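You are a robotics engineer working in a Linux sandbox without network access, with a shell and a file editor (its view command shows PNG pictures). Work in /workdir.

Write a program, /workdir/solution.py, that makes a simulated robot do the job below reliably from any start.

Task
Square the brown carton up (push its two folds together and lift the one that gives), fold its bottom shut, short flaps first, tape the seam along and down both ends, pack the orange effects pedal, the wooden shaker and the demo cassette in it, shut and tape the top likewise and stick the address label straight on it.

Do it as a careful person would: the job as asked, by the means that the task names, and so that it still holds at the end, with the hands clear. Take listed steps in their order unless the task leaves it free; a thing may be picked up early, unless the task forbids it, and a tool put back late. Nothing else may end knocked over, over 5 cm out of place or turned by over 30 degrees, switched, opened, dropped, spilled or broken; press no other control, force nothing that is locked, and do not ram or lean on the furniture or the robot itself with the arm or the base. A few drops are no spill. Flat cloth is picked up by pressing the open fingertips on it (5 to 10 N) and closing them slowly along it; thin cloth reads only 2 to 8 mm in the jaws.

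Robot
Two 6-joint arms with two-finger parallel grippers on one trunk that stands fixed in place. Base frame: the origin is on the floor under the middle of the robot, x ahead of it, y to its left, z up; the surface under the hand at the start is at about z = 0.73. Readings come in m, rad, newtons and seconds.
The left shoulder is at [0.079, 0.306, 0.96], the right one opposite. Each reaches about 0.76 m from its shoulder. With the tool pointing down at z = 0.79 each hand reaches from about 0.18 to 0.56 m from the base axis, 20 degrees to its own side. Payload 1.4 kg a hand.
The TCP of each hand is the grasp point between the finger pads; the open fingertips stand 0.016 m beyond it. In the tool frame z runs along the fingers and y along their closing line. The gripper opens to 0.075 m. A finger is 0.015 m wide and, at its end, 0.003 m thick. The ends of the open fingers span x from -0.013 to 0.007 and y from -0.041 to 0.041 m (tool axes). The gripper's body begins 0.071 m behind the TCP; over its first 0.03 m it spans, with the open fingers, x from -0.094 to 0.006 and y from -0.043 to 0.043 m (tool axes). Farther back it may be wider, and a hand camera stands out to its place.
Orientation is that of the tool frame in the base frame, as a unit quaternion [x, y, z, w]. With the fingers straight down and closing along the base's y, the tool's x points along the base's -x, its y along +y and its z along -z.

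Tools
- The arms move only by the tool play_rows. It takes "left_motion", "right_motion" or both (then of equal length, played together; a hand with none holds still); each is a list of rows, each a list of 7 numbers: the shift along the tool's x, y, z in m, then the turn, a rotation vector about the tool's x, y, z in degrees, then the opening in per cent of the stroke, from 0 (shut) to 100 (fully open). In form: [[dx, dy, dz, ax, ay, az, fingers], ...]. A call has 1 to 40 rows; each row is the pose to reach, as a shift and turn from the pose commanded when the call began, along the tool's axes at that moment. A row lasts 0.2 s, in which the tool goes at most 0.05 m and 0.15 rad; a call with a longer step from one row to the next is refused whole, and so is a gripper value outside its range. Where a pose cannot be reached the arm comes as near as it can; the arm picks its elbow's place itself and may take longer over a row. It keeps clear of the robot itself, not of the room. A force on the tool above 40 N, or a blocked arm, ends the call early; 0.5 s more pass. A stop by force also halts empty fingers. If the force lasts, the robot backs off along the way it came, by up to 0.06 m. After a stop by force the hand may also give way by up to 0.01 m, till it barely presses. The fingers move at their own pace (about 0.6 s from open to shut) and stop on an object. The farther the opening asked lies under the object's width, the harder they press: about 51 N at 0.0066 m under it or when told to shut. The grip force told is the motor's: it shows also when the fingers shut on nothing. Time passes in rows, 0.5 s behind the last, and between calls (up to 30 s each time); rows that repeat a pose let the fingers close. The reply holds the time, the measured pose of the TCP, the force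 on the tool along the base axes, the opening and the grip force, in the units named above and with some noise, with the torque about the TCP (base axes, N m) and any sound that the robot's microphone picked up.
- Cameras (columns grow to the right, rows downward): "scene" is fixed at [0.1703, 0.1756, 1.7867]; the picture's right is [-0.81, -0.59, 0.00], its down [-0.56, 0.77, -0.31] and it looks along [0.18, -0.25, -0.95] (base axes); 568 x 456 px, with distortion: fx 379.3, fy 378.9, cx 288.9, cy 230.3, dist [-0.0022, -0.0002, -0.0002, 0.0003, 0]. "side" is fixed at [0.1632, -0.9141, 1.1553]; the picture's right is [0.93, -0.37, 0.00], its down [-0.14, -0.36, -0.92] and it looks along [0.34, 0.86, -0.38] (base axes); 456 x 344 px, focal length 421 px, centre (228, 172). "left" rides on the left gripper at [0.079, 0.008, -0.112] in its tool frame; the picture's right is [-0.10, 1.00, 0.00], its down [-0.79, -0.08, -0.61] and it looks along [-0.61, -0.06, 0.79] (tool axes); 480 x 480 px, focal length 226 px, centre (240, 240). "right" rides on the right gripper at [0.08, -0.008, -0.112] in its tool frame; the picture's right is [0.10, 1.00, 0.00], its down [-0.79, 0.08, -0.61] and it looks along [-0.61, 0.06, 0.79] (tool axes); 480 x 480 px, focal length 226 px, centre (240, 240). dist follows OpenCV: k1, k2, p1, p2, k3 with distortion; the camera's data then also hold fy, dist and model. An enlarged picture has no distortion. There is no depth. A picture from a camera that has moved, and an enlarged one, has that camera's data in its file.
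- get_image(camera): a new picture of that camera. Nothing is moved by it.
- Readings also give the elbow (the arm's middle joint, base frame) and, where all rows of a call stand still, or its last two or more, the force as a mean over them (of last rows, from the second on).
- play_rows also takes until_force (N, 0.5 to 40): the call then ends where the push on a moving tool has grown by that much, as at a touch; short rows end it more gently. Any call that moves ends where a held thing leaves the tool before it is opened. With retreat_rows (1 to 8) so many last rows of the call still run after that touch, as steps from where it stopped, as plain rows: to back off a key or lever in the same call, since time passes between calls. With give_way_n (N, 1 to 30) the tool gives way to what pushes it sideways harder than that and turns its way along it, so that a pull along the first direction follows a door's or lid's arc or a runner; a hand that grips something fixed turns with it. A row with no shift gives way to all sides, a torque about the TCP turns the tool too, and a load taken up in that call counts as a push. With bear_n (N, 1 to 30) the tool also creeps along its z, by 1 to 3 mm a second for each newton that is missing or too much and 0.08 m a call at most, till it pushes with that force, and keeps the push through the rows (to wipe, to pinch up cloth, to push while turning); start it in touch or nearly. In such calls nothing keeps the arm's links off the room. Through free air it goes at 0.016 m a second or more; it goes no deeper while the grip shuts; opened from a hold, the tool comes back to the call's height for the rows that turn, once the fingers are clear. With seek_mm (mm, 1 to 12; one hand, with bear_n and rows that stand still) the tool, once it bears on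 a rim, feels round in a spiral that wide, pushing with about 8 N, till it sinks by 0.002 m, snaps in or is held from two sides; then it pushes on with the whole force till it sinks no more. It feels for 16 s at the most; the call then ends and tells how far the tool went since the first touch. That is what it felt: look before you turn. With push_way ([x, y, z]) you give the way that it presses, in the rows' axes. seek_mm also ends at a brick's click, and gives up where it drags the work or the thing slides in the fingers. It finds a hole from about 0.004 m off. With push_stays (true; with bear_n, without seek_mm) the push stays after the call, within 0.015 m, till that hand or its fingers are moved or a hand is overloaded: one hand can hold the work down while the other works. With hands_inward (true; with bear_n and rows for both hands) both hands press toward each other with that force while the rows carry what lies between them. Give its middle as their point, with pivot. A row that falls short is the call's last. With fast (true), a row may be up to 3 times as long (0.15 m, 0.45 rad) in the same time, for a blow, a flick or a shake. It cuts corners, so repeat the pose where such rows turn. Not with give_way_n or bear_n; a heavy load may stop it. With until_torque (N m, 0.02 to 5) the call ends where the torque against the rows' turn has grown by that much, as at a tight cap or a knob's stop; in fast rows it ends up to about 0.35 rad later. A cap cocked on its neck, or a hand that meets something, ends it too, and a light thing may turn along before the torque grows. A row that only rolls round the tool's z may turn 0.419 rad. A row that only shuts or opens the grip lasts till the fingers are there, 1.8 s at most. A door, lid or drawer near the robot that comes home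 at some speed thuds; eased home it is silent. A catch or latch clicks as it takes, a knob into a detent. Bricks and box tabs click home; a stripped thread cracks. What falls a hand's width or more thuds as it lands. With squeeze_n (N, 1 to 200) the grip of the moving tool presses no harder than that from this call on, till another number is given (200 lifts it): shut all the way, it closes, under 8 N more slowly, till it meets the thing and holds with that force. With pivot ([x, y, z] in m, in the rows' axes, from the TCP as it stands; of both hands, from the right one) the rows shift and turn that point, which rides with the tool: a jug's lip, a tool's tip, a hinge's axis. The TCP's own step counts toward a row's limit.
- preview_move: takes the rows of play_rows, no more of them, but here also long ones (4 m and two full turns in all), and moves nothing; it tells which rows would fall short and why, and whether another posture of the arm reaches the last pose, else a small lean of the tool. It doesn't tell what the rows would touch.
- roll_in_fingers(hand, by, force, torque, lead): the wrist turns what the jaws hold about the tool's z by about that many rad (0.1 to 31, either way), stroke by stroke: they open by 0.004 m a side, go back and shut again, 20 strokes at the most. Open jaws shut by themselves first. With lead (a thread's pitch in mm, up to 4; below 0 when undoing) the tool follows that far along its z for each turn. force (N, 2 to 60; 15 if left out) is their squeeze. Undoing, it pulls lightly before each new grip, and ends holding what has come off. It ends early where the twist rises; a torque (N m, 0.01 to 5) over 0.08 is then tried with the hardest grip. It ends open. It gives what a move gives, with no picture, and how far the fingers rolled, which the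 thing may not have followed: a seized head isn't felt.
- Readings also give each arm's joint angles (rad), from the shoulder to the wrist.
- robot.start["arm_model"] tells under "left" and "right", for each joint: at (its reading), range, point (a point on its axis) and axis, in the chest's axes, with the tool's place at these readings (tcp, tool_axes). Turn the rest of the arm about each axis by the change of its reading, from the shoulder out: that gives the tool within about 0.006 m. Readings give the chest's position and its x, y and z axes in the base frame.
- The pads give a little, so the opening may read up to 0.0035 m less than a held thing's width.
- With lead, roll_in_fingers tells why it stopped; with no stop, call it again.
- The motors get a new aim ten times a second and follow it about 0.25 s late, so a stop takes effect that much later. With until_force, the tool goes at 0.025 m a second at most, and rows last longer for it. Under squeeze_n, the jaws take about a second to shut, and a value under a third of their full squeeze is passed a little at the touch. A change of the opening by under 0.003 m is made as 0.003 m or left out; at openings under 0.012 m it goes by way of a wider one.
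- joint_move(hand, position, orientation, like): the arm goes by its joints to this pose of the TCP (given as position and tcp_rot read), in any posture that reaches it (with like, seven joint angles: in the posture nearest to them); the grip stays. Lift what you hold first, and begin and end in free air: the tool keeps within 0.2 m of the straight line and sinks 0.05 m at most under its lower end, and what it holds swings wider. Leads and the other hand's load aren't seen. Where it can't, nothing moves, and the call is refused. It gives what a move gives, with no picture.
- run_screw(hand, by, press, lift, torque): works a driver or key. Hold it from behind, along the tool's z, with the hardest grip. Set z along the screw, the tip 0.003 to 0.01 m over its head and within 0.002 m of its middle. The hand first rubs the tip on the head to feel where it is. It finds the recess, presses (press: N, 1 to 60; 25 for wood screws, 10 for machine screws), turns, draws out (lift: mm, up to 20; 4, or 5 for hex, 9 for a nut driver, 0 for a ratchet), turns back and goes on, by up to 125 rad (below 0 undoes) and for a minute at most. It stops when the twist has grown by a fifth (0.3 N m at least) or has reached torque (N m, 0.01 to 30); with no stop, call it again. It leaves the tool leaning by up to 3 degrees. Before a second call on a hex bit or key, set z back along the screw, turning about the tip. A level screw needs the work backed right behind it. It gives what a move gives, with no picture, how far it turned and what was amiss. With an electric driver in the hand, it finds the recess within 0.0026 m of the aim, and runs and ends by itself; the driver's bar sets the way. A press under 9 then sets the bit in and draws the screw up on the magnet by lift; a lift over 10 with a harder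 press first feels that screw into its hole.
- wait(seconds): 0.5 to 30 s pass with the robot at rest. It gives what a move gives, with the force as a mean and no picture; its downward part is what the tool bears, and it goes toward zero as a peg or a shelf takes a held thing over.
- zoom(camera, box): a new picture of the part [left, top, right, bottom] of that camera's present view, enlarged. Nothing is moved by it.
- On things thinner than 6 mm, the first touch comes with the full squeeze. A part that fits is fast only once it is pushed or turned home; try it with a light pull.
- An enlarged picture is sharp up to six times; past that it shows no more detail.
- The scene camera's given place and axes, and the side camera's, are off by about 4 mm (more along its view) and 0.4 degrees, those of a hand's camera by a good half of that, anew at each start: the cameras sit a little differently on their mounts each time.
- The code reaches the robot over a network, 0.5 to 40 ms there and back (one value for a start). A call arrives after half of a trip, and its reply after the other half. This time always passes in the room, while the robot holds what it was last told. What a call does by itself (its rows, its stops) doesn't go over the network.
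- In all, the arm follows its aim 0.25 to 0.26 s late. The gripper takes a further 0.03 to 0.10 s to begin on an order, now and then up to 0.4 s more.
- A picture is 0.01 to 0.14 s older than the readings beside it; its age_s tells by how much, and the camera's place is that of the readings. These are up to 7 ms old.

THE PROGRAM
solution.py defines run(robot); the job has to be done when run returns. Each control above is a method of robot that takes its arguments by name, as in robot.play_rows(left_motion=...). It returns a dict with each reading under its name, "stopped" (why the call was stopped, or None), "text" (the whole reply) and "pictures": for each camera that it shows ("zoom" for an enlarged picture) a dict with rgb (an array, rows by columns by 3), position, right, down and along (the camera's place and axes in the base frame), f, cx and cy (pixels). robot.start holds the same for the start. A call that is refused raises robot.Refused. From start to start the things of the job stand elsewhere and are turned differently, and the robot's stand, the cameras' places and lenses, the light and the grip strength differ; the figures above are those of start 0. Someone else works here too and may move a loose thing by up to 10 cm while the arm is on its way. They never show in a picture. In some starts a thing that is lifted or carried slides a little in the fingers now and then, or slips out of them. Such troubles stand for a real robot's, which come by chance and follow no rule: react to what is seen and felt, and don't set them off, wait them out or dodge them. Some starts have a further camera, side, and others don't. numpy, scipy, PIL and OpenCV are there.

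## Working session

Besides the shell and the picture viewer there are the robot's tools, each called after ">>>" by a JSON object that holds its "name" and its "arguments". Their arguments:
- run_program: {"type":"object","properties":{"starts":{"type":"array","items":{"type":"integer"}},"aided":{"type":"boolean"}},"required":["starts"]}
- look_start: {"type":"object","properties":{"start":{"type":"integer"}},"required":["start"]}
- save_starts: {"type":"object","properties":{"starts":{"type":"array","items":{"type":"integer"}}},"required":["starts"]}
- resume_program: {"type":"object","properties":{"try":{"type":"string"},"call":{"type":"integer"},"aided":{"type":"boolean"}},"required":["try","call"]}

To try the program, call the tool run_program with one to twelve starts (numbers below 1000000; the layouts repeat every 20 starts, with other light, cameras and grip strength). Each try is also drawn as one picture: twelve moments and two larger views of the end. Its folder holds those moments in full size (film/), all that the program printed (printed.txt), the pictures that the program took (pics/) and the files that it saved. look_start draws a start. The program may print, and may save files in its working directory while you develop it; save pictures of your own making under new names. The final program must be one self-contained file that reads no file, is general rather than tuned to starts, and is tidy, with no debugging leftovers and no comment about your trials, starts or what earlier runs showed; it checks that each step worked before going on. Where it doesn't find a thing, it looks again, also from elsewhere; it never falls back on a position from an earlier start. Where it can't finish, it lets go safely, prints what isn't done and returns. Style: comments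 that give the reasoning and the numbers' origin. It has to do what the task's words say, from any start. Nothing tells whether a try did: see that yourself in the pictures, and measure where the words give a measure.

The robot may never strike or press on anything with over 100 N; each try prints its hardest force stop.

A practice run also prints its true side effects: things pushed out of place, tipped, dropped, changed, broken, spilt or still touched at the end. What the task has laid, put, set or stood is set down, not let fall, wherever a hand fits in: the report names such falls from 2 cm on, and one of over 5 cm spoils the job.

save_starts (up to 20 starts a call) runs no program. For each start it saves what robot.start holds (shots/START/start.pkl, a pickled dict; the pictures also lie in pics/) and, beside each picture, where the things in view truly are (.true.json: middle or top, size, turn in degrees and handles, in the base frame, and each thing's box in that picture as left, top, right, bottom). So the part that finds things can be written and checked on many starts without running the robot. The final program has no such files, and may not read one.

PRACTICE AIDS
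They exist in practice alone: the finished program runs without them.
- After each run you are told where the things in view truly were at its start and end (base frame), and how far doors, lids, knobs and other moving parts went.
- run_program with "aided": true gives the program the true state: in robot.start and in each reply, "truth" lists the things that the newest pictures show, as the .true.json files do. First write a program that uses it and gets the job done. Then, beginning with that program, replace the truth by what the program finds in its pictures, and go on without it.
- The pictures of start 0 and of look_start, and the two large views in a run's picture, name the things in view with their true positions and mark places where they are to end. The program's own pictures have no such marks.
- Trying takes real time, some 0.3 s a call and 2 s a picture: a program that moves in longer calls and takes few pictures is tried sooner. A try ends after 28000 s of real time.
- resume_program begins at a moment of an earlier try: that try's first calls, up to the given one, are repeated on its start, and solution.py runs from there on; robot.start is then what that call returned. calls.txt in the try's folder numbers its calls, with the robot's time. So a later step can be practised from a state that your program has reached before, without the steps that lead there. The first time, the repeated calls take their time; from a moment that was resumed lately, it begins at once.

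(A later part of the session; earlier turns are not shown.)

```bash
cd /workdir; ls; wc -l src/*
```

```text
build.py
built_104.py
ck
dev
go.sh
last.sh
lg.sh
mont.py
old
pics
pk.sh
runs
shots
sm.sh
solution.py
src
st
start0
t
tr.sh
v
     6 src/HEAD.txt
   221 src/a_base.py
   166 src/b_body.py
   253 src/c_space.py
   108 src/d_sight.py
    14 src/e_sizes.py
   166 src/f_look.py
   301 src/g_things.py
   156 src/h_survey.py
   366 src/j_handle.py
   267 src/k_open.py
   250 src/l_fold.py
   261 src/m_tape.py
   141 src/n_turn.py
    82 src/o_pack.py
   101 src/p_label.py
    94 src/q_job.py
  2953 total
```

```bash
cd /workdir; cat src/l_fold.py
```

```text
from k_open import *

# How far each flap is folded. A short one that springs back to under 82 degrees wedges the long ones, so the left one is
# tucked right in. The things in the carton leave the right one no room for that: it is held down instead.
FOLDS = (165, 133, 91, 91)
# The stages of a fold: the flap's angle, the tool's lean, how far from the hinge the fingertip is, and the push in N.
# The creases give at 0.27 and 0.39 N m, as measured with the arm; the pushes are a little above what that takes.
SHORT_FOLD = ((0, 55, 0.051, 5), (12, 55, 0.051, 10), (25, 55, 0.051, 9.5), (40, 55, 0.051, 7), (55, 55, 0.051, 5.5),
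              (72, 42, 0.048, 5.5), (87, 22, 0.048, 5.5), (100, 3, 0.048, 5.5))
LONG_FOLD = ((0, 55, 0.053, 7), (12, 55, 0.053, 13.5), (25, 55, 0.053, 11.5), (40, 52, 0.055, 8), (55, 45, 0.057, 7),
             (68, 28, 0.06, 10), (80, 12, 0.06, 7), (91, 0, 0.06, 9))


def sprung(angle):
    """Where a flap springs back to from this angle, as measured on pictures."""
    return np.clip(0.59 * (angle - 8), 0, 90)


def stretch(camera, forward):
    """A finger is a wedge of 42 degrees. Leaning along a flap's edge, it is crossed by that so many times farther back."""
    return np.maximum(cos(42) / cos(np.minimum(42 + camera * forward, 85)), 1 / cos(forward))


def ploughing(flap, side, camera, forward, along):
    """The stages (angle, tool, opening, downward push, where that acts) of folding a flap with one hand.

    A sideways push would slide the light carton away. So the hand comes from over the carton, and the slope of a finger
    ploughs the flap's edge inward with a force that points mostly down; later the fingertip presses on its face.
    A short flap has to go far past the level: there the other finger backs the wall, and the jaws squeeze the two.
    """
    upright = turn(flap.out, forward) @ aim(-UP, np.multiply.outer(camera, flap.along))
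    shift, wide, stages = np.multiply.outer(along, flap.along), 0.07 * (side < 2), []

    def add(angle, tip, lean, opening, push, at):
        tool = tipped(tip + shift + flap.normal(lean) * opening / 2, turn(flap.along, -lean) @ upright)
        stages.append((angle, tool, opening, push, at + shift))

    for angle, lean, radius, push in SHORT_FOLD if wide else LONG_FOLD:
        if angle < 60:
            # Farther back the finger thickens fast, which adds to its slope.
            back = np.minimum((FLAP - radius) * stretch(camera, forward), 0.035)
            thick, overlap = np.interp(back, (0.012, 0.024, 0.052), (0.005, 0.007, 0.02)), back / stretch(camera, forward)
            at, lean = flap.point(angle, FLAP, CARD / 2), lean - np.interp(thick, (0.007, 0.012), (0, 8))
            tip = at - overlap[..., None] * flap.direction(lean) + thick[..., None] * flap.normal(lean)
        else:
            tip = at = flap.point(angle, radius, 0.003)
        add(angle, tip, lean, wide, push, at)
    for angle in np.arange(117, FOLDS[side] + 1, 16):
        at = flap.point(angle, np.interp(angle, (100, 165), (0.048, 0.038)), CARD / 2)
        opening = (flap.hinge - at) @ flap.out + np.interp(angle, (100, 135), (0.022, 0.002))
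        add(angle, at, 0, opening, 1 + 6.3 * sin(angle), at)
    return stages


class Folder(Opener):
    """Folds the flaps of the standing carton."""

    def close(self):
        """Fold the four flaps in, the short ones first."""
        carton = self.carton
        for side in (1, 0, 2, 3)[carton.folded:]:
            tried = []
            for _ in range(4):
                if side == 1 and carton.shear < 84.5 and not carton.sealed:
                    self.true_up()
                before = carton.frame
                done = self.fold(side, tried)
                self.track()
                # A fold moves the carton by about a centimetre; by much more only if that gives way instead of the flap.
                if side > 1 and before.gap(carton.frame)[0] > 0.03:
                    self.doubt(side)
                if done and carton.flaps[side] > sprung(FOLDS[side]) - 9:
                    carton.folded += 1
                    break
            else:
                raise Failed("a flap does not fold")

    def doubt(self, side):
        """Take a long flap for hardly folded: from above, its inside looks like what it covers."""
        self.carton.flaps[side] = 20.0
        self.carton.reshape(folded=side)

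    def plan_fold(self, side, tried):
        """The hand that has the more room to fold a flap, its stages, and the room that these take.

        A style (camera's side, lean along the flap, place on it) that is like one of those `tried` is avoided.
        """
        carton = self.carton
        if side < 2:
            styles = grid((-1, 1), np.arange(-30, 31, 10), (-0.04, -0.025, -0.01, 0.01, 0.025, 0.04))
            others = carton.parts([k for k in range(4, 8) if k != 4 + side])
        else:
            styles = grid((-1, 1), np.arange(-60, 61, 10), np.arange(-0.08, 0.081 if side == 3 else -0.03, 0.02))
            others = carton.parts([9 - side]) + [carton.body()]
        styles = np.array(styles)[:, stretch(*styles[:2]) < 2.1]
        stages, plans = ploughing(carton.flap(side), side, *styles), []
        # The leaning finger crosses the flap's edge up to 22 mm above its tip, which must not be too near the corner.
        crossing = np.abs(styles[2] - 0.022 * np.tan(styles[1] * DEG))
        fancy = -3 * np.abs(styles[2]) - 0.5 * stretch(*styles[:2]) - 40 * np.maximum(crossing - 0.09, 0)
        fancy -= 0.4 * sum((np.abs(styles.T - style) < (1, 15, 0.01)).all(1) for style in tried)
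        for h in HANDS[:1] if side == 2 else HANDS:
            stations = [(h, stages[i][1], stages[i][2], others) for i in (0, 3, 4, 5, 7, -1)]
            liking = fancy + 0.25 * np.minimum(self.arm[h].strength(stages[1][1]) - stages[1][3] - 0.5, 0)
            # Close to its shoulder the right arm yields so much that it drags the empty carton along by the far flap.
            liking -= 0.6 * (side == 3 and h == "right" and not carton.sealed)
            plans.append(((self.judge(stations)[0] + liking).max(), h, stations, liking))
        _, hand, stations, liking = max(plans)
        k = self.arrange(stations, liking)
        log("fold", side, hand, styles[:, k])  #D
        tried.append(styles[:, k])
        return hand, ploughing(carton.flap(side), side, *styles[:, k]), self.room_for(stations, k)

    def fold(self, side, tried):
        """Fold one flap in, from wherever it stands. False if it doesn't come along."""
        carton, flap = self.carton, self.carton.flap(side)
        hand, stages, room = self.plan_fold(side, tried)
        if side == 2:
            self.hold_short(Cloud("left arm", np.vstack([self.guard(hand, self.pressing(hand, tool, -push * UP))
                                                         for _, tool, _, push, _ in stages])), *room)
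        else:
            self.make_way(hand, Pose.stack([stage[1] for stage in stages]))
        rest = carton.flaps[side]
        first = max(k for k, stage in enumerate(stages) if stage[0] <= rest)
        # A flap that has been bent before is springy up to where it was, and takes the full push only from there on.
        stages = [(angle, tool, opening, push * (np.clip((angle - rest) / (8 + 0.69 * rest), 0.25, 1) if rest else 1), at)
                  for angle, tool, opening, push, at in stages]
        self.reach(hand, stages[first][1].moved(0.04 * UP + 0.01 * flap.out), stages[0][2])
        self.move({hand: stages[first][1]}, speed=0.08)
        reached = first
        while reached < len(stages) and self.plough(hand, flap, *stages[reached]):
            reached += 1
        done = reached == len(stages) and (side > 1 or self.tuck(hand, flap, FOLDS[side]))
        if done:
            for _, tool, self.grip[hand], _, _ in stages[-2:6:-1] if side < 2 else stages[6:4:-1]:
                self.move({hand: tool}, speed=0.06)
        rise = 0.1 * UP if side < 2 or not done else flap.point(45, 0.055, 0.03) - flap.point(68, 0.06)
        self.move({hand: [self.pose(hand), self.pose(hand).moved(rise)]}, speed=0.08)
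        if side == 2:
            self.move({"right": self.cmd["right"].moved(0.09 * UP)}, speed=0.1)
        carton.flaps[side] = max(carton.flaps[side], sprung(stages[reached - (1 if done else 2)][0]) * (reached > 1))
        carton.reshape()
        return done

    def plough(self, hand, flap, angle, tool, opening, push, at):
        """One stage of a fold. False if the flap doesn't come along, or the finger has slipped off it.

        The carton slides under a sideways push of 0.3 of its load. A hand that lags adds to that push, so it is
        made to catch up by a greater load.
        """
        self.grip[hand], slant = opening, np.interp(angle, (0, 12, 25, 55, 68, 90), (0.05, 0.19, 0.14, 0.11, 0.18, 0))
        for push in np.minimum(push + vec(0, 2, 4), self.arm[hand].strength(tool)):
            stopped = self.move({hand: self.arm[hand].pushing(tool, (-push * (UP + slant * flap.out), at))},
                                speed=0.08, spin=25, hold=1)
            behind, high = (self.pose(hand).p - tool.p) @ np.column_stack([flap.out, UP])
            log(now(self), f" push {angle} {push:.0f} {1000 * behind:.0f} {1000 * high:.0f} w {1000 * self.width(hand):.0f}/{1000 * opening:.0f}", np.round(self.force(hand) @ self.carton.frame.R), carton_truth(self))  #D
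            if stopped and "blocked" in stopped:
                return False
            if not 0 < angle < 95 or high + min(behind, 0.01) < 0.005:
                break
        return -0.03 < high < (0.011 if angle < 100 else 0.025)

    def tuck(self, hand, flap, angle):
        """Squeeze a short flap on to this angle. The pad's friction on the wall keeps the hand higher than was asked."""
        depth = (flap.hinge - self.tip(hand))[2]
        opening = depth * np.tan((180 - angle) * DEG) + 0.001
        for _ in range(2):
            self.move({hand: [opening]}, hold=2)
        log(now(self), f" tuck {depth:.4f} w {1000 * self.width(hand):.1f}/{1000 * opening:.1f}", np.round(self.force(hand) @ self.carton.frame.R), np.round(1000 * (flap.hinge - self.tip(hand))[2]), carton_truth(self))  #D
        return depth > 0.012 and self.width(hand) < opening + 0.003

    def hold_short(self, *keep_off):
        """Hold the right short flap down with the right hand, near the far wall, where the near flap doesn't come."""
        carton, flap = self.carton, self.carton.flap(1)
        flaps = [panel for angle in (0, 30, 60, 90) for panel in carton.parts([6], flaps=np.full(4, angle))] + carton.parts([7])
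        poses = tipped(flap.point(93, 0.042, CARD / 2) + 0.038 * flap.along, orientations(40))
        k = self.arrange([("right", pose, 0.0, flaps + [carton.body()]) for pose in (poses, poses.moved(0.09 * UP))],
                         np.minimum(clearance(self.guard("right", poses), keep_off) / 0.01, 2) - poses.R[:, 2, 2])
        self.make_way("right", poses[k])
        self.reach("right", poses[k].moved(0.09 * UP), 0.0)
        self.settle("right", poses[k].moved(0.025 * UP))
        self.move({"right": self.pressing("right", poses[k], -2 * UP)}, speed=0.05, hold=1)
        peek(self, f"short held {np.round(1000 * (self.pose('right').p - poses[k].p) @ carton.frame.R)} {poses[k].R[:, 2] @ carton.frame.R}")  #D

    def flap_grasps(self, side, along=0.0):
        """The tool, in the carton's frame, pinching a flap's edge in several ways; and the liking for each."""
        flap, angle = self.carton.flap(side, Pose()), self.carton.flaps[side]
        camera, forward = grid((-1, 1), np.arange(-60, 61, 15))
        axes = turn(flap.along, -angle) @ turn(flap.out, forward) @ aim(-UP, np.outer(camera, flap.along))
        return tipped(flap.point(angle, FLAP - 0.02) + along * flap.along, axes), -np.abs(forward) / 200

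    def pinch(self, hand, pose):
        self.reach(hand, pose * Pose(-0.05 * UP), 0.024)
        self.settle(hand, pose)
        self.move({hand: [0.0]}, hold=3, squeeze_n=200)

    def unpinch(self, hand):
        self.move({hand: [0.024] * 3 + [self.cmd[hand] * Pose(-0.05 * UP)]}, speed=0.08)

    def true_up(self):
        """Square the standing tube: moving it may have skewed it, and then the short flaps would catch on the long ones.

        The left hand holds the near wall by its flap, and the right one pushes the far wall along. From anywhere past
        the square the corners spring back to about 87 degrees.
        """
        carton = self.carton
        frame, u = carton.frame, carton.frame.R[:, 0]
        tools, liking = self.flap_grasps(2, -0.06)
        grasp, axes = frame * tools, frame.R @ orientations(60)
        corner = vec(LONG + CARD / 2, 0, carton.depth() + 0.02) - SHORT * heading(carton.shear)

        def pusher(style, angle, gap=0.0):
            return tipped(frame(corner + 0.125 * heading(angle)) + gap * u, axes[style])

        def stations(style):
            right_wall = carton.parts([1, 5])
            return [("right", pusher(style, carton.shear, gap), 0.0, right_wall) for gap in (0.03, 0)] + [("right", pusher(style, 105), 0.0, [])]

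        style = self.styles_for(lambda _, i: stations(i), 1, -0.8 * axes[..., 2] @ u)
        k = self.arrange([("left", pose, 0.024, []) for pose in (grasp * Pose(-0.05 * UP), grasp)] + stations(style.repeat(len(liking))), liking)
        self.reach("right", pusher(style[0], carton.shear, 0.03), 0.0)
        self.pinch("left", grasp[k])
        self.move({"right": [pusher(style[0], carton.shear), self.pressing("right", pusher(style[0], 105), -3 * u)],
                   "left": [grasp[k], self.pressing("left", grasp[k], 3 * u)]}, speed=0.05, hold=2)
        peek(self, f"trued {np.round(axes[style[0]][:, 2] @ frame.R, 2)} {np.round(self.force('left') @ frame.R, 1)} {np.round(self.force('right') @ frame.R, 1)}")  #D
        self.move({"right": [pusher(style[0], 85), pusher(style[0], carton.shear, 0.03)], "left": grasp[k]}, speed=0.05)
        self.unpinch("left")
        carton.frame = frame.moved(SHORT * (cos(87) - cos(carton.shear)) * u)
        carton.reshape(shear=87.0)
        self.track()

    def drag(self, goals, liking):
        """Slide the standing carton to one of these frames, by a long flap where they stand up."""
        carton = self.carton
        if carton.flaps.min() == 90:
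            return self.slide(goals, liking)
        (near, fancy), (far, _) = self.flap_grasps(2), self.flap_grasps(3)
        goal, style = grid(np.arange(len(goals.p)), np.arange(2 * len(fancy)))
        tools = Pose.stack([*near, *far])[style]
        start, end, back = carton.frame * tools, goals[goal] * tools, Pose(-0.05 * UP)
        ways = [Pose.stack([carton.frame.toward(frame, share) for frame in goals]) for share in (0.25, 0.5, 0.75, 1)]
        swept = np.concatenate([placed(carton.blocks[0].balls(0.02), way) for way in ways[1::2]], 1)
        k = self.arrange([("right", pose, 0.024, []) for pose in (start * back, start, end, end * back)],
                         liking[goal] + np.tile(fancy, 2)[style], swept, goal)
        log("drag", place_of(carton.frame), place_of(goals[goal[k]]), style[k])  #D
        self.make_way("right", Pose.stack([start[k], end[k]]))
        self.pinch("right", start[k])
        self.move({"right": [way[goal[k]] * tools[k] for way in ways]}, speed=0.06, spin=20, hold=2)
        self.unpinch("right")
        carton.frame = goals[goal[k]]
        self.track()
```

```bash
cd /workdir; cat src/n_turn.py src/o_pack.py src/q_job.py
```

```text
from m_tape import *

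# The carton's height with the one end shut, and then with both.
FIRST_TOP, SECOND_TOP = FLAP + 2 * RIM + CARD / 2, 2 * RIM + CARD
# Held between two fingertips under its centre of gravity and a little in front of it, the carton swings over when lifted,
# and hangs 40 to 65 degrees short of upright. Their way from there (ahead, up, the left hand's roll): up, rolling to help
# it on; down till its edge is on the bench; and ahead, round that edge.
SWING = ((0, 0, 20), (0, 0.02, 20), (0, 0.045, 15), (-0.005, 0.065, 5), (-0.01, 0.065, -20),
         (-0.015, 0.04, -20), (0.005, 0.042, -20), (0.025, 0.038, -20), (0.035, 0.02, -20), (0.04, -0.004, -20))
PIVOT = vec(0, -0.026, 0.089)
SWING_ROOM = span((-0.108, 0.108), (-0.165, 0.105), (0.02, 0.27))
SLAB = span((-0.108, 0.108), (-0.2, 0.115), (-0.05, 0.3))  # between the planes of its end walls: no place for the arms then


class Turner(Taper):
    """Chooses where the carton is worked on, brings it there and turns it over."""

    def work_room(self, frames, tops):
        """The stations that matter most for the choice of a work place, and the balls swept there."""
        stations, swept = [], [placed(self.footprint().balls(0.02), frames)]
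        for top in tops:
            own, balls = self.strip_room(frames, top)
            stations += own + [("left", holding(frames, top + rise, 42), 0.06, []) for rise in (0, 0.08)]
            swept.append(balls)
        if FIRST_TOP in tops:
            swept.append(placed(SWING_ROOM.balls(0.02), frames))
        return stations, np.concatenate(swept, -2)

    @staticmethod
    def footprint():
        return upright(2 * LONG + CARD, 2 * SHORT + 0.02, FIRST_TOP)

    def work_places(self, tops, frames=None):
        """Frames for the standing carton, the best first, and their worth for closing it at these heights."""
        taped = self.carton.stance == "standing" and self.carton.flaps.min() == 90  # then it can only be slid straight
        step, bearings = (0.01, place_of(self.carton.frame)[2:]) if taped else (0.02, np.arange(-70, -45, 4))
        frames = frames or flat_pose(*grid(np.arange(0.38, 0.53, step), np.arange(-0.32, -0.07, step), bearings))
        worth, ease = self.judge(*self.work_room(frames, tops))
        worth += 15 * np.minimum(self.ground.depth(frames(self.footprint().corners()[::2] * 0.8)).min(-1), 0)
        # Of equally good places, those in the middle of what the arms can do leave the most room for error.
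        worth -= 2 * np.linalg.norm(frames.p[:, :2] - (0.45, -0.2), axis=1) + np.abs(bearing(frames.R[..., 0]) + 57) / 100
        order = np.argsort(-worth)[:300]
        frames, worth, ease = frames[order], worth[order], ease[order]
        styles = np.array([(0.06, -45, 65, -60), (0.06, -45, 65, -30), (0.03, -45, 65, -60), (0.085, -45, 65, -45), (0.085, -30, 65, -30)], float).T
        more = [self.anchors(frames, top, styles)[1].max(0) for top in tops]
        if FIRST_TOP in tops:
            more.append(self.swing_ease(frames) + 0.1)
        worth += comfort(np.min([ease] + more, 0)) - comfort(ease)
        order = np.argsort(-worth)[:24]
        log("places", np.round(place_of(frames[order[0]]), 3), np.round(worth[order[[0, -1]]], 2))  #D
        return frames[order], worth[order]

    def reserve(self, tops):
        """Keep the best work place free of loose things from now on."""
        frames = self.work_places(tops)[0][:1]
        stations, swept = self.work_room(frames, tops)
        self.zone = self.room_for(stations, 0, swept)
        self.site = [upright(2 * LONG + 0.03, 2 * SHORT + 0.03, FIRST_TOP).within(frames[0])]

    def bring_to_work(self, tops):
        """Slide the carton back if it has strayed to where the gun can't follow it."""
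        for _ in range(3):
            here = self.work_places(tops, Pose.stack([self.carton.frame]))[1][0]
            frames, worth = self.work_places(tops)
            if here > min(worth[0] - 0.35, 0.9):
                return
            self.drag(frames, worth)

    def turn_over(self):
        """Turn the carton from its open end onto the taped one."""
        carton = self.carton
        for pivot in PIVOT - np.outer((0, 0.004, 0.01, 0.018), (0, 1, 0)):
            if not carton.sealed:
                self.swing(pivot)
                self.track("lying")
            self.stand((SECOND_TOP,))
            # The two ends have the same outline; only the tape tells them apart.
            if np.linalg.norm(np.median(self.seam_contrast(), 0) - self.tape_look) > 0.6 * np.linalg.norm(self.tape_look):
                self.reserve((SECOND_TOP,))
                return self.bring_to_work((SECOND_TOP,))
            carton.reshape(sealed=False, flaps=np.full(4, 90.0))
        raise Failed("the carton does not turn over")

    def stand(self, tops):
        for _ in range(3):
            if self.carton.stance == "lying":
                self.stand_up(*self.work_places(tops))
        if self.carton.stance == "lying":
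            raise Failed("the carton does not stand up")

    @staticmethod
    def swinging(hand, frame, axes, k, gap=0.0, pivot=PIVOT):
        """A hand with its fingertips at an end wall, at stage k of the swing; its axes are given in the carton's frame."""
        ahead, up, roll = SWING[k]
        return frame * tipped(pivot + vec(SIDE[hand] * (LONG + CARD / 2 + gap), ahead, up), axes @ turn(UP, roll * (hand == "left")))

    def swing_stations(self, hand, frame, axes):
        return [(hand, self.swinging(hand, frame, axes, k, gap), 0.0, []) for k, gap in ((0, 0.03), (0, 0), (4, 0), (-1, 0.02))]

    def swing_ease(self, frames):
        """For each frame: the ease of the right hand, which has to reach round the carton to turn it over."""
        arm, eases = self.arm["right"], []
        for style in vec((135, 50, 45), (135, 60, -165), (120, 70, 165), (135, 40, -150)):
            stations = self.swing_stations("right", frames, leaning(*style))
            links = arm_balls(arm, arm.solve(stations[1][1])[0], np.zeros((0, 4)))
            links[..., :3] = (links[..., :3] - frames.p[:, None]) @ frames.R
            eases.append(np.minimum(self.rate(stations, self.fixed()), clearance(links, [SLAB]) / 0.025))
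        return np.max(eases, 0)

    def swing(self, pivot):
        carton = self.carton
        frame, u = carton.frame, carton.frame.R[:, 0]
        axes = {}
        for h in HANDS:
            some = turn(vec(0, 1, 0), SIDE[h] * 90) @ orientations(60)
            axes[h] = some[self.styles_for(lambda _, i: [(*station[:3], [SLAB.within(frame)]) for station in self.swing_stations(h, frame, some[i])],
                                           1, 0.5 * np.abs(some[:, 0, 2]))]
        self.arrange([station for h in HANDS for station in self.swing_stations(h, frame, axes[h])], 0.0,
                     placed(SWING_ROOM.balls(0.02), frame)[None])
        log("swing", [np.round(axes[h][0, :, 2], 2) for h in HANDS])  #D

        def tool(hand, k, gap=0.0):
            return self.swinging(hand, frame, axes[hand][0], k, gap, pivot)

        def squeezing(hand, k, force=6.5):
            """Enough to bear the carton's 1 N, and too little to keep it from swinging."""
            return self.pressing(hand, tool(hand, k), -SIDE[hand] * force * u + 0.5 * UP)

        for h in HANDS:
            self.reach(h, tool(h, 1, 0.03), 0.0)
        self.move({h: [tool(h, 0, 0.012), squeezing(h, 0, 2), squeezing(h, 0)] for h in HANDS}, speed=0.04, hold=2)
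        peek(self, "swing " + " ".join(f"{np.round(1000 * frame.inv()(self.tip(h)))} {np.round(self.force(h) @ frame.R)}" for h in HANDS))  #D
        self.move({h: [squeezing(h, k) for k in range(1, 5)] for h in HANDS}, speed=0.04, spin=20, hold=4)
        peek(self, "hangs")  #D
        self.move({h: [squeezing(h, k) for k in range(5, len(SWING))] for h in HANDS}, speed=0.03, hold=2)
        peek(self, "down")  #D
        self.move({h: [tool(h, -1), tool(h, -2, 0.03)] for h in HANDS}, speed=0.05)
        carton.frame = frame * Pose((0, 2 * pivot[1] + SWING[-1][0], 0))
        carton.reshape(sealed=True, shear=89.0, flaps=np.zeros(4), folded=0)  # the shut flaps have squared it
        for h in HANDS:
            self.park(h, self.obstacles(), np.vstack(carton.shape()))
from n_turn import *


def stowing(frame, along, height, lean):
    """The right hand in or over the open carton, with its camera over the near flap."""
    return frame * by_tip(xyz(along, STOW_TIP[1] + 0.0005 * (STOW_LEAN - lean), height), xyz(0, -sin(lean), -cos(lean)), vec(0, -1, 0))


class Packer(Turner):
    """Packs the three things."""

    def pack(self, thing):
        for _ in range(3):
            self.uncover(thing)
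            self.fetch(thing, uses(thing))
            try:
                return self.stow(thing)
            except Slipped:
                self.lost("right")
        raise Failed(f"the {thing.name} keeps slipping out of the hand")

    def uncover(self, thing):
        """Slide the carton aside if it keeps both hands from a thing, to where the right one can still pack it."""
        carton, ways = self.carton, [("right", uses(thing), 1.0)] + [(hand, grasps(thing), 0.0) for hand in HANDS]
        for _ in range(2):
            if any(score > 0 for hand, choices, _ in ways for score, *_ in self.ways_to_take(hand, thing, choices)):
                return
            self.find(thing)
        frames = flat_pose(*grid(np.arange(0.28, 0.5, 0.02), np.arange(-0.46, 0.05, 0.03), np.arange(-110, -35, 10)))
        frames = frames[self.ground.depth(frames(self.footprint().corners()[::2] * 0.8)).min(-1) > 0]
        frames = frames[clearance(placed(carton.blocks[0].balls(0.025), frames), self.obstacles(carton)[1:] + self.trunk) > 0.01]
        stations = [("right", stowing(frames, STOWAGE[thing.name][0], height, lean), 0.03, []) for height, lean in ((STOW_TIP[2], STOW_LEAN), (0.26, -30))]
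        packable, best = self.rate(stations, self.obstacles(carton, thing)[1:]), np.full(len(frames.p), -9.0)
        for hand, choices, bonus in ways:
            for score, _, pose in self.ways_to_take(hand, thing, choices, carton)[:8]:
                balls = self.arm_at(hand, Pose.stack([pose, pose * Pose(-0.06 * UP)]), self.opening_for(thing))
                gap = clearance(placed(balls, frames.inv()), carton.blocks)
                best = np.maximum(best, np.minimum(score, gap / 0.02 - 0.3) + bonus * (gap > 0.015))
        if best.max() == -9:
            raise Failed(f"the {thing.name} is out of both hands' reach")
        worth = best + comfort(np.minimum(packable, 0.5)) + self.nearness(carton, frames) - carton.frame.gap(frames)[1] / 2
        order = np.argsort(-worth)[:24]
        log("uncover", np.round(worth[order[0]], 2), np.round(best[order[0]], 2), np.round(packable[order[0]], 2))  #D
        self.zone, self.site = [], []
        self.drag(frames[order], worth[order])

    def stow(self, thing):
        """Lower what the right hand holds into the carton."""
        for _ in range(3):
            way = self.hold_over(thing)
            if self.confirm("right", self.carton):
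                break
        # The arm's errors are taken out while the thing still hangs free; once it touches, it would drag the carton along.
        for pose in way[1:]:
            error = np.clip(self.cmd["right"].p - self.pose("right").p, -0.012, 0.012)
            self.glide({"right": pose.moved(error)}, speed=0.07, hold=1)
        for _ in range(2):
            high = self.tip("right")[2] - BENCH - STOW_TIP[2]
            if high > 0.001:
                self.move({"right": self.cmd["right"].moved(-min(high, 0.008) * UP)}, speed=0.04, hold=1)
        self.check_hold("right")
        log("release", np.round(1000 * self.carton.frame.inv()(self.tip("right"))), self.force("right"), self.width("right"))  #D
        self.move({"right": [self.width("right") + 0.009]}, hold=3)
        self.let_go("right", None)
        self.glide({"right": way[::-1]}, speed=0.1)

    def hold_over(self, thing):
        """Bring a thing over its place in the carton; returns the tool's way down from there."""
        carton, along = self.carton, STOWAGE[thing.name][0]
        # High up the wrist can't hold the tool upright, so it leans away from the robot there.
        leans = np.arange(-5, -41, -5)
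        hanging = placed(self.load["right"], stowing(Pose(), 0, 0, leans))
        heights = carton.blocks[0].half[2] * 2 + 0.015 - (hanging[..., 2] - hanging[..., 3]).min(-1)
        ease = self.ease("right", stowing(carton.frame, along, heights, leans), self.obstacles(carton))
        k = int((np.minimum(ease, 0.6) + leans / 200).argmax())
        way = [stowing(carton.frame, along, height, np.interp(height, (0.1, heights[k]), (STOW_LEAN, leans[k])))
               for height in np.linspace(heights[k], STOW_TIP[2] + 0.008, 6)]
        log("stow", thing.name, leans[k], round(heights[k], 3), np.round(ease[k], 2), np.round(self.arm["right"].solve(Pose.stack(way))[1], 2))  #D
        self.make_way("right", Pose.stack(way))
        self.travel("right", self.bearing_load("right", way[0]), self.obstacles(), speed=0.15)
        self.check_hold("right")
        return way
from p_label import *


class Worker(Labeller):
    """The whole job."""

    def steps(self):
        """Each step goes on from whatever it finds, so it can be tried again."""
        return [("find the things", self.survey),
                ("square the carton up", lambda: (self.reserve((FIRST_TOP, SECOND_TOP)), self.square())),
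                ("stand it up", lambda: self.stand((FIRST_TOP, SECOND_TOP))),
                ("fold its bottom shut", self.shut),
                ("tape the bottom", self.secure),
                ("turn it over", self.turn_over),
                *[(f"pack the {name}", lambda name=name: self.pack(self.things[name])) for name in STOWAGE],
                ("fold its top shut", self.shut),
                ("tape the top", self.secure),
                ("stick the label on", self.label),
                ("put the tape gun back", self.tidy)]

    def shut(self):
        if self.carton.sealed and not self.carton.folded:
            self.bring_to_work((SECOND_TOP,))
        self.close()
        self.bring_to_work((self.carton.top(),))

    def secure(self):
        """Tape an end; a long flap that stands too upright to be held down is first folded anew."""
        long_flaps = self.carton.flaps[2:]
        if long_flaps.min() < 35:
            self.doubt(2 + long_flaps.argmin())
            self.shut()
        self.seal()

    def tidy(self):
        """Lay the tape gun where it was found, or as near to that as the carton lets it."""
        gun = self.things["tape gun"]
        self.find(gun)
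        far, angle = gun.frame.gap(gun.home)
        if far > 0.025 or angle > 15 * DEG:
            shifts = flat_pose(*grid((-0.02, 0, 0.02), (-0.02, 0, 0.02), (-15, 0, 15)))
            frames = gun.home * Pose(shifts.p - BENCH * UP, shifts.R)
            frames = frames[self.has_room(gun, frames)]
            self.shift(gun, frames, -10 * np.linalg.norm(frames.p - gun.home.p, axis=1) - np.abs(bearing((gun.home.inv() * frames).R[..., 0])) / 50)
        for hand in HANDS:
            self.park(hand, self.obstacles(), np.vstack(self.carton.shape()))

    def withdraw(self):
        """Set down what the hands hold, and take them clear."""
        for hand in HANDS:
            if hand not in self.held:
                now = self.pose(hand)
                self.move({hand: [now] + [self.width(hand) + 0.01] * 3 + [now * Pose(-0.04 * UP)]}, speed=0.06, squeeze_n=200)
                self.load[hand] = np.zeros((0, 4))
                self.park(hand, self.obstacles(), WORK_AREA)
        for hand, (thing, _) in list(self.held.items()):
            if self.width(hand) < 0.01:
                self.lost(hand)
            else:
                self.put(hand, self.last_seen)

    def attempt(self, step):
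        """Try a step up to four times; returns what went wrong the last time, or None."""
        carton, failure, self.least_ease = self.carton, None, 0.0
        for _ in range(4):
            try:
                if failure:
                    self.withdraw()
                    if carton.frame is not None:
                        self.track("flat", "lying", "standing")
                if isinstance(failure, Cramped):
                    self.least_ease -= 0.1
                    if carton.stance == "standing":
                        self.drag(*self.work_places((carton.top(),)))
                    elif carton.stance == "flat":
                        self.lay_out()
                step()
                return None
            except Exception as trouble:  # whatever it is, the hands must not be left in the work
                log("TROUBLE", traceback.format_exc()[-700:])  #D
                failure = trouble
        return failure


def run(robot):
    worker = Worker(robot)
    steps = worker.steps()
    for k, (_, step) in enumerate(steps):
        failure = worker.attempt(step)
        if failure:
            worker.attempt(worker.withdraw)
            print(f"Stopped, because {failure}. Not done: " + "; ".join(name for name, _ in steps[k:]) + ".")
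            return
    print("The carton is packed, taped and labelled.")
```

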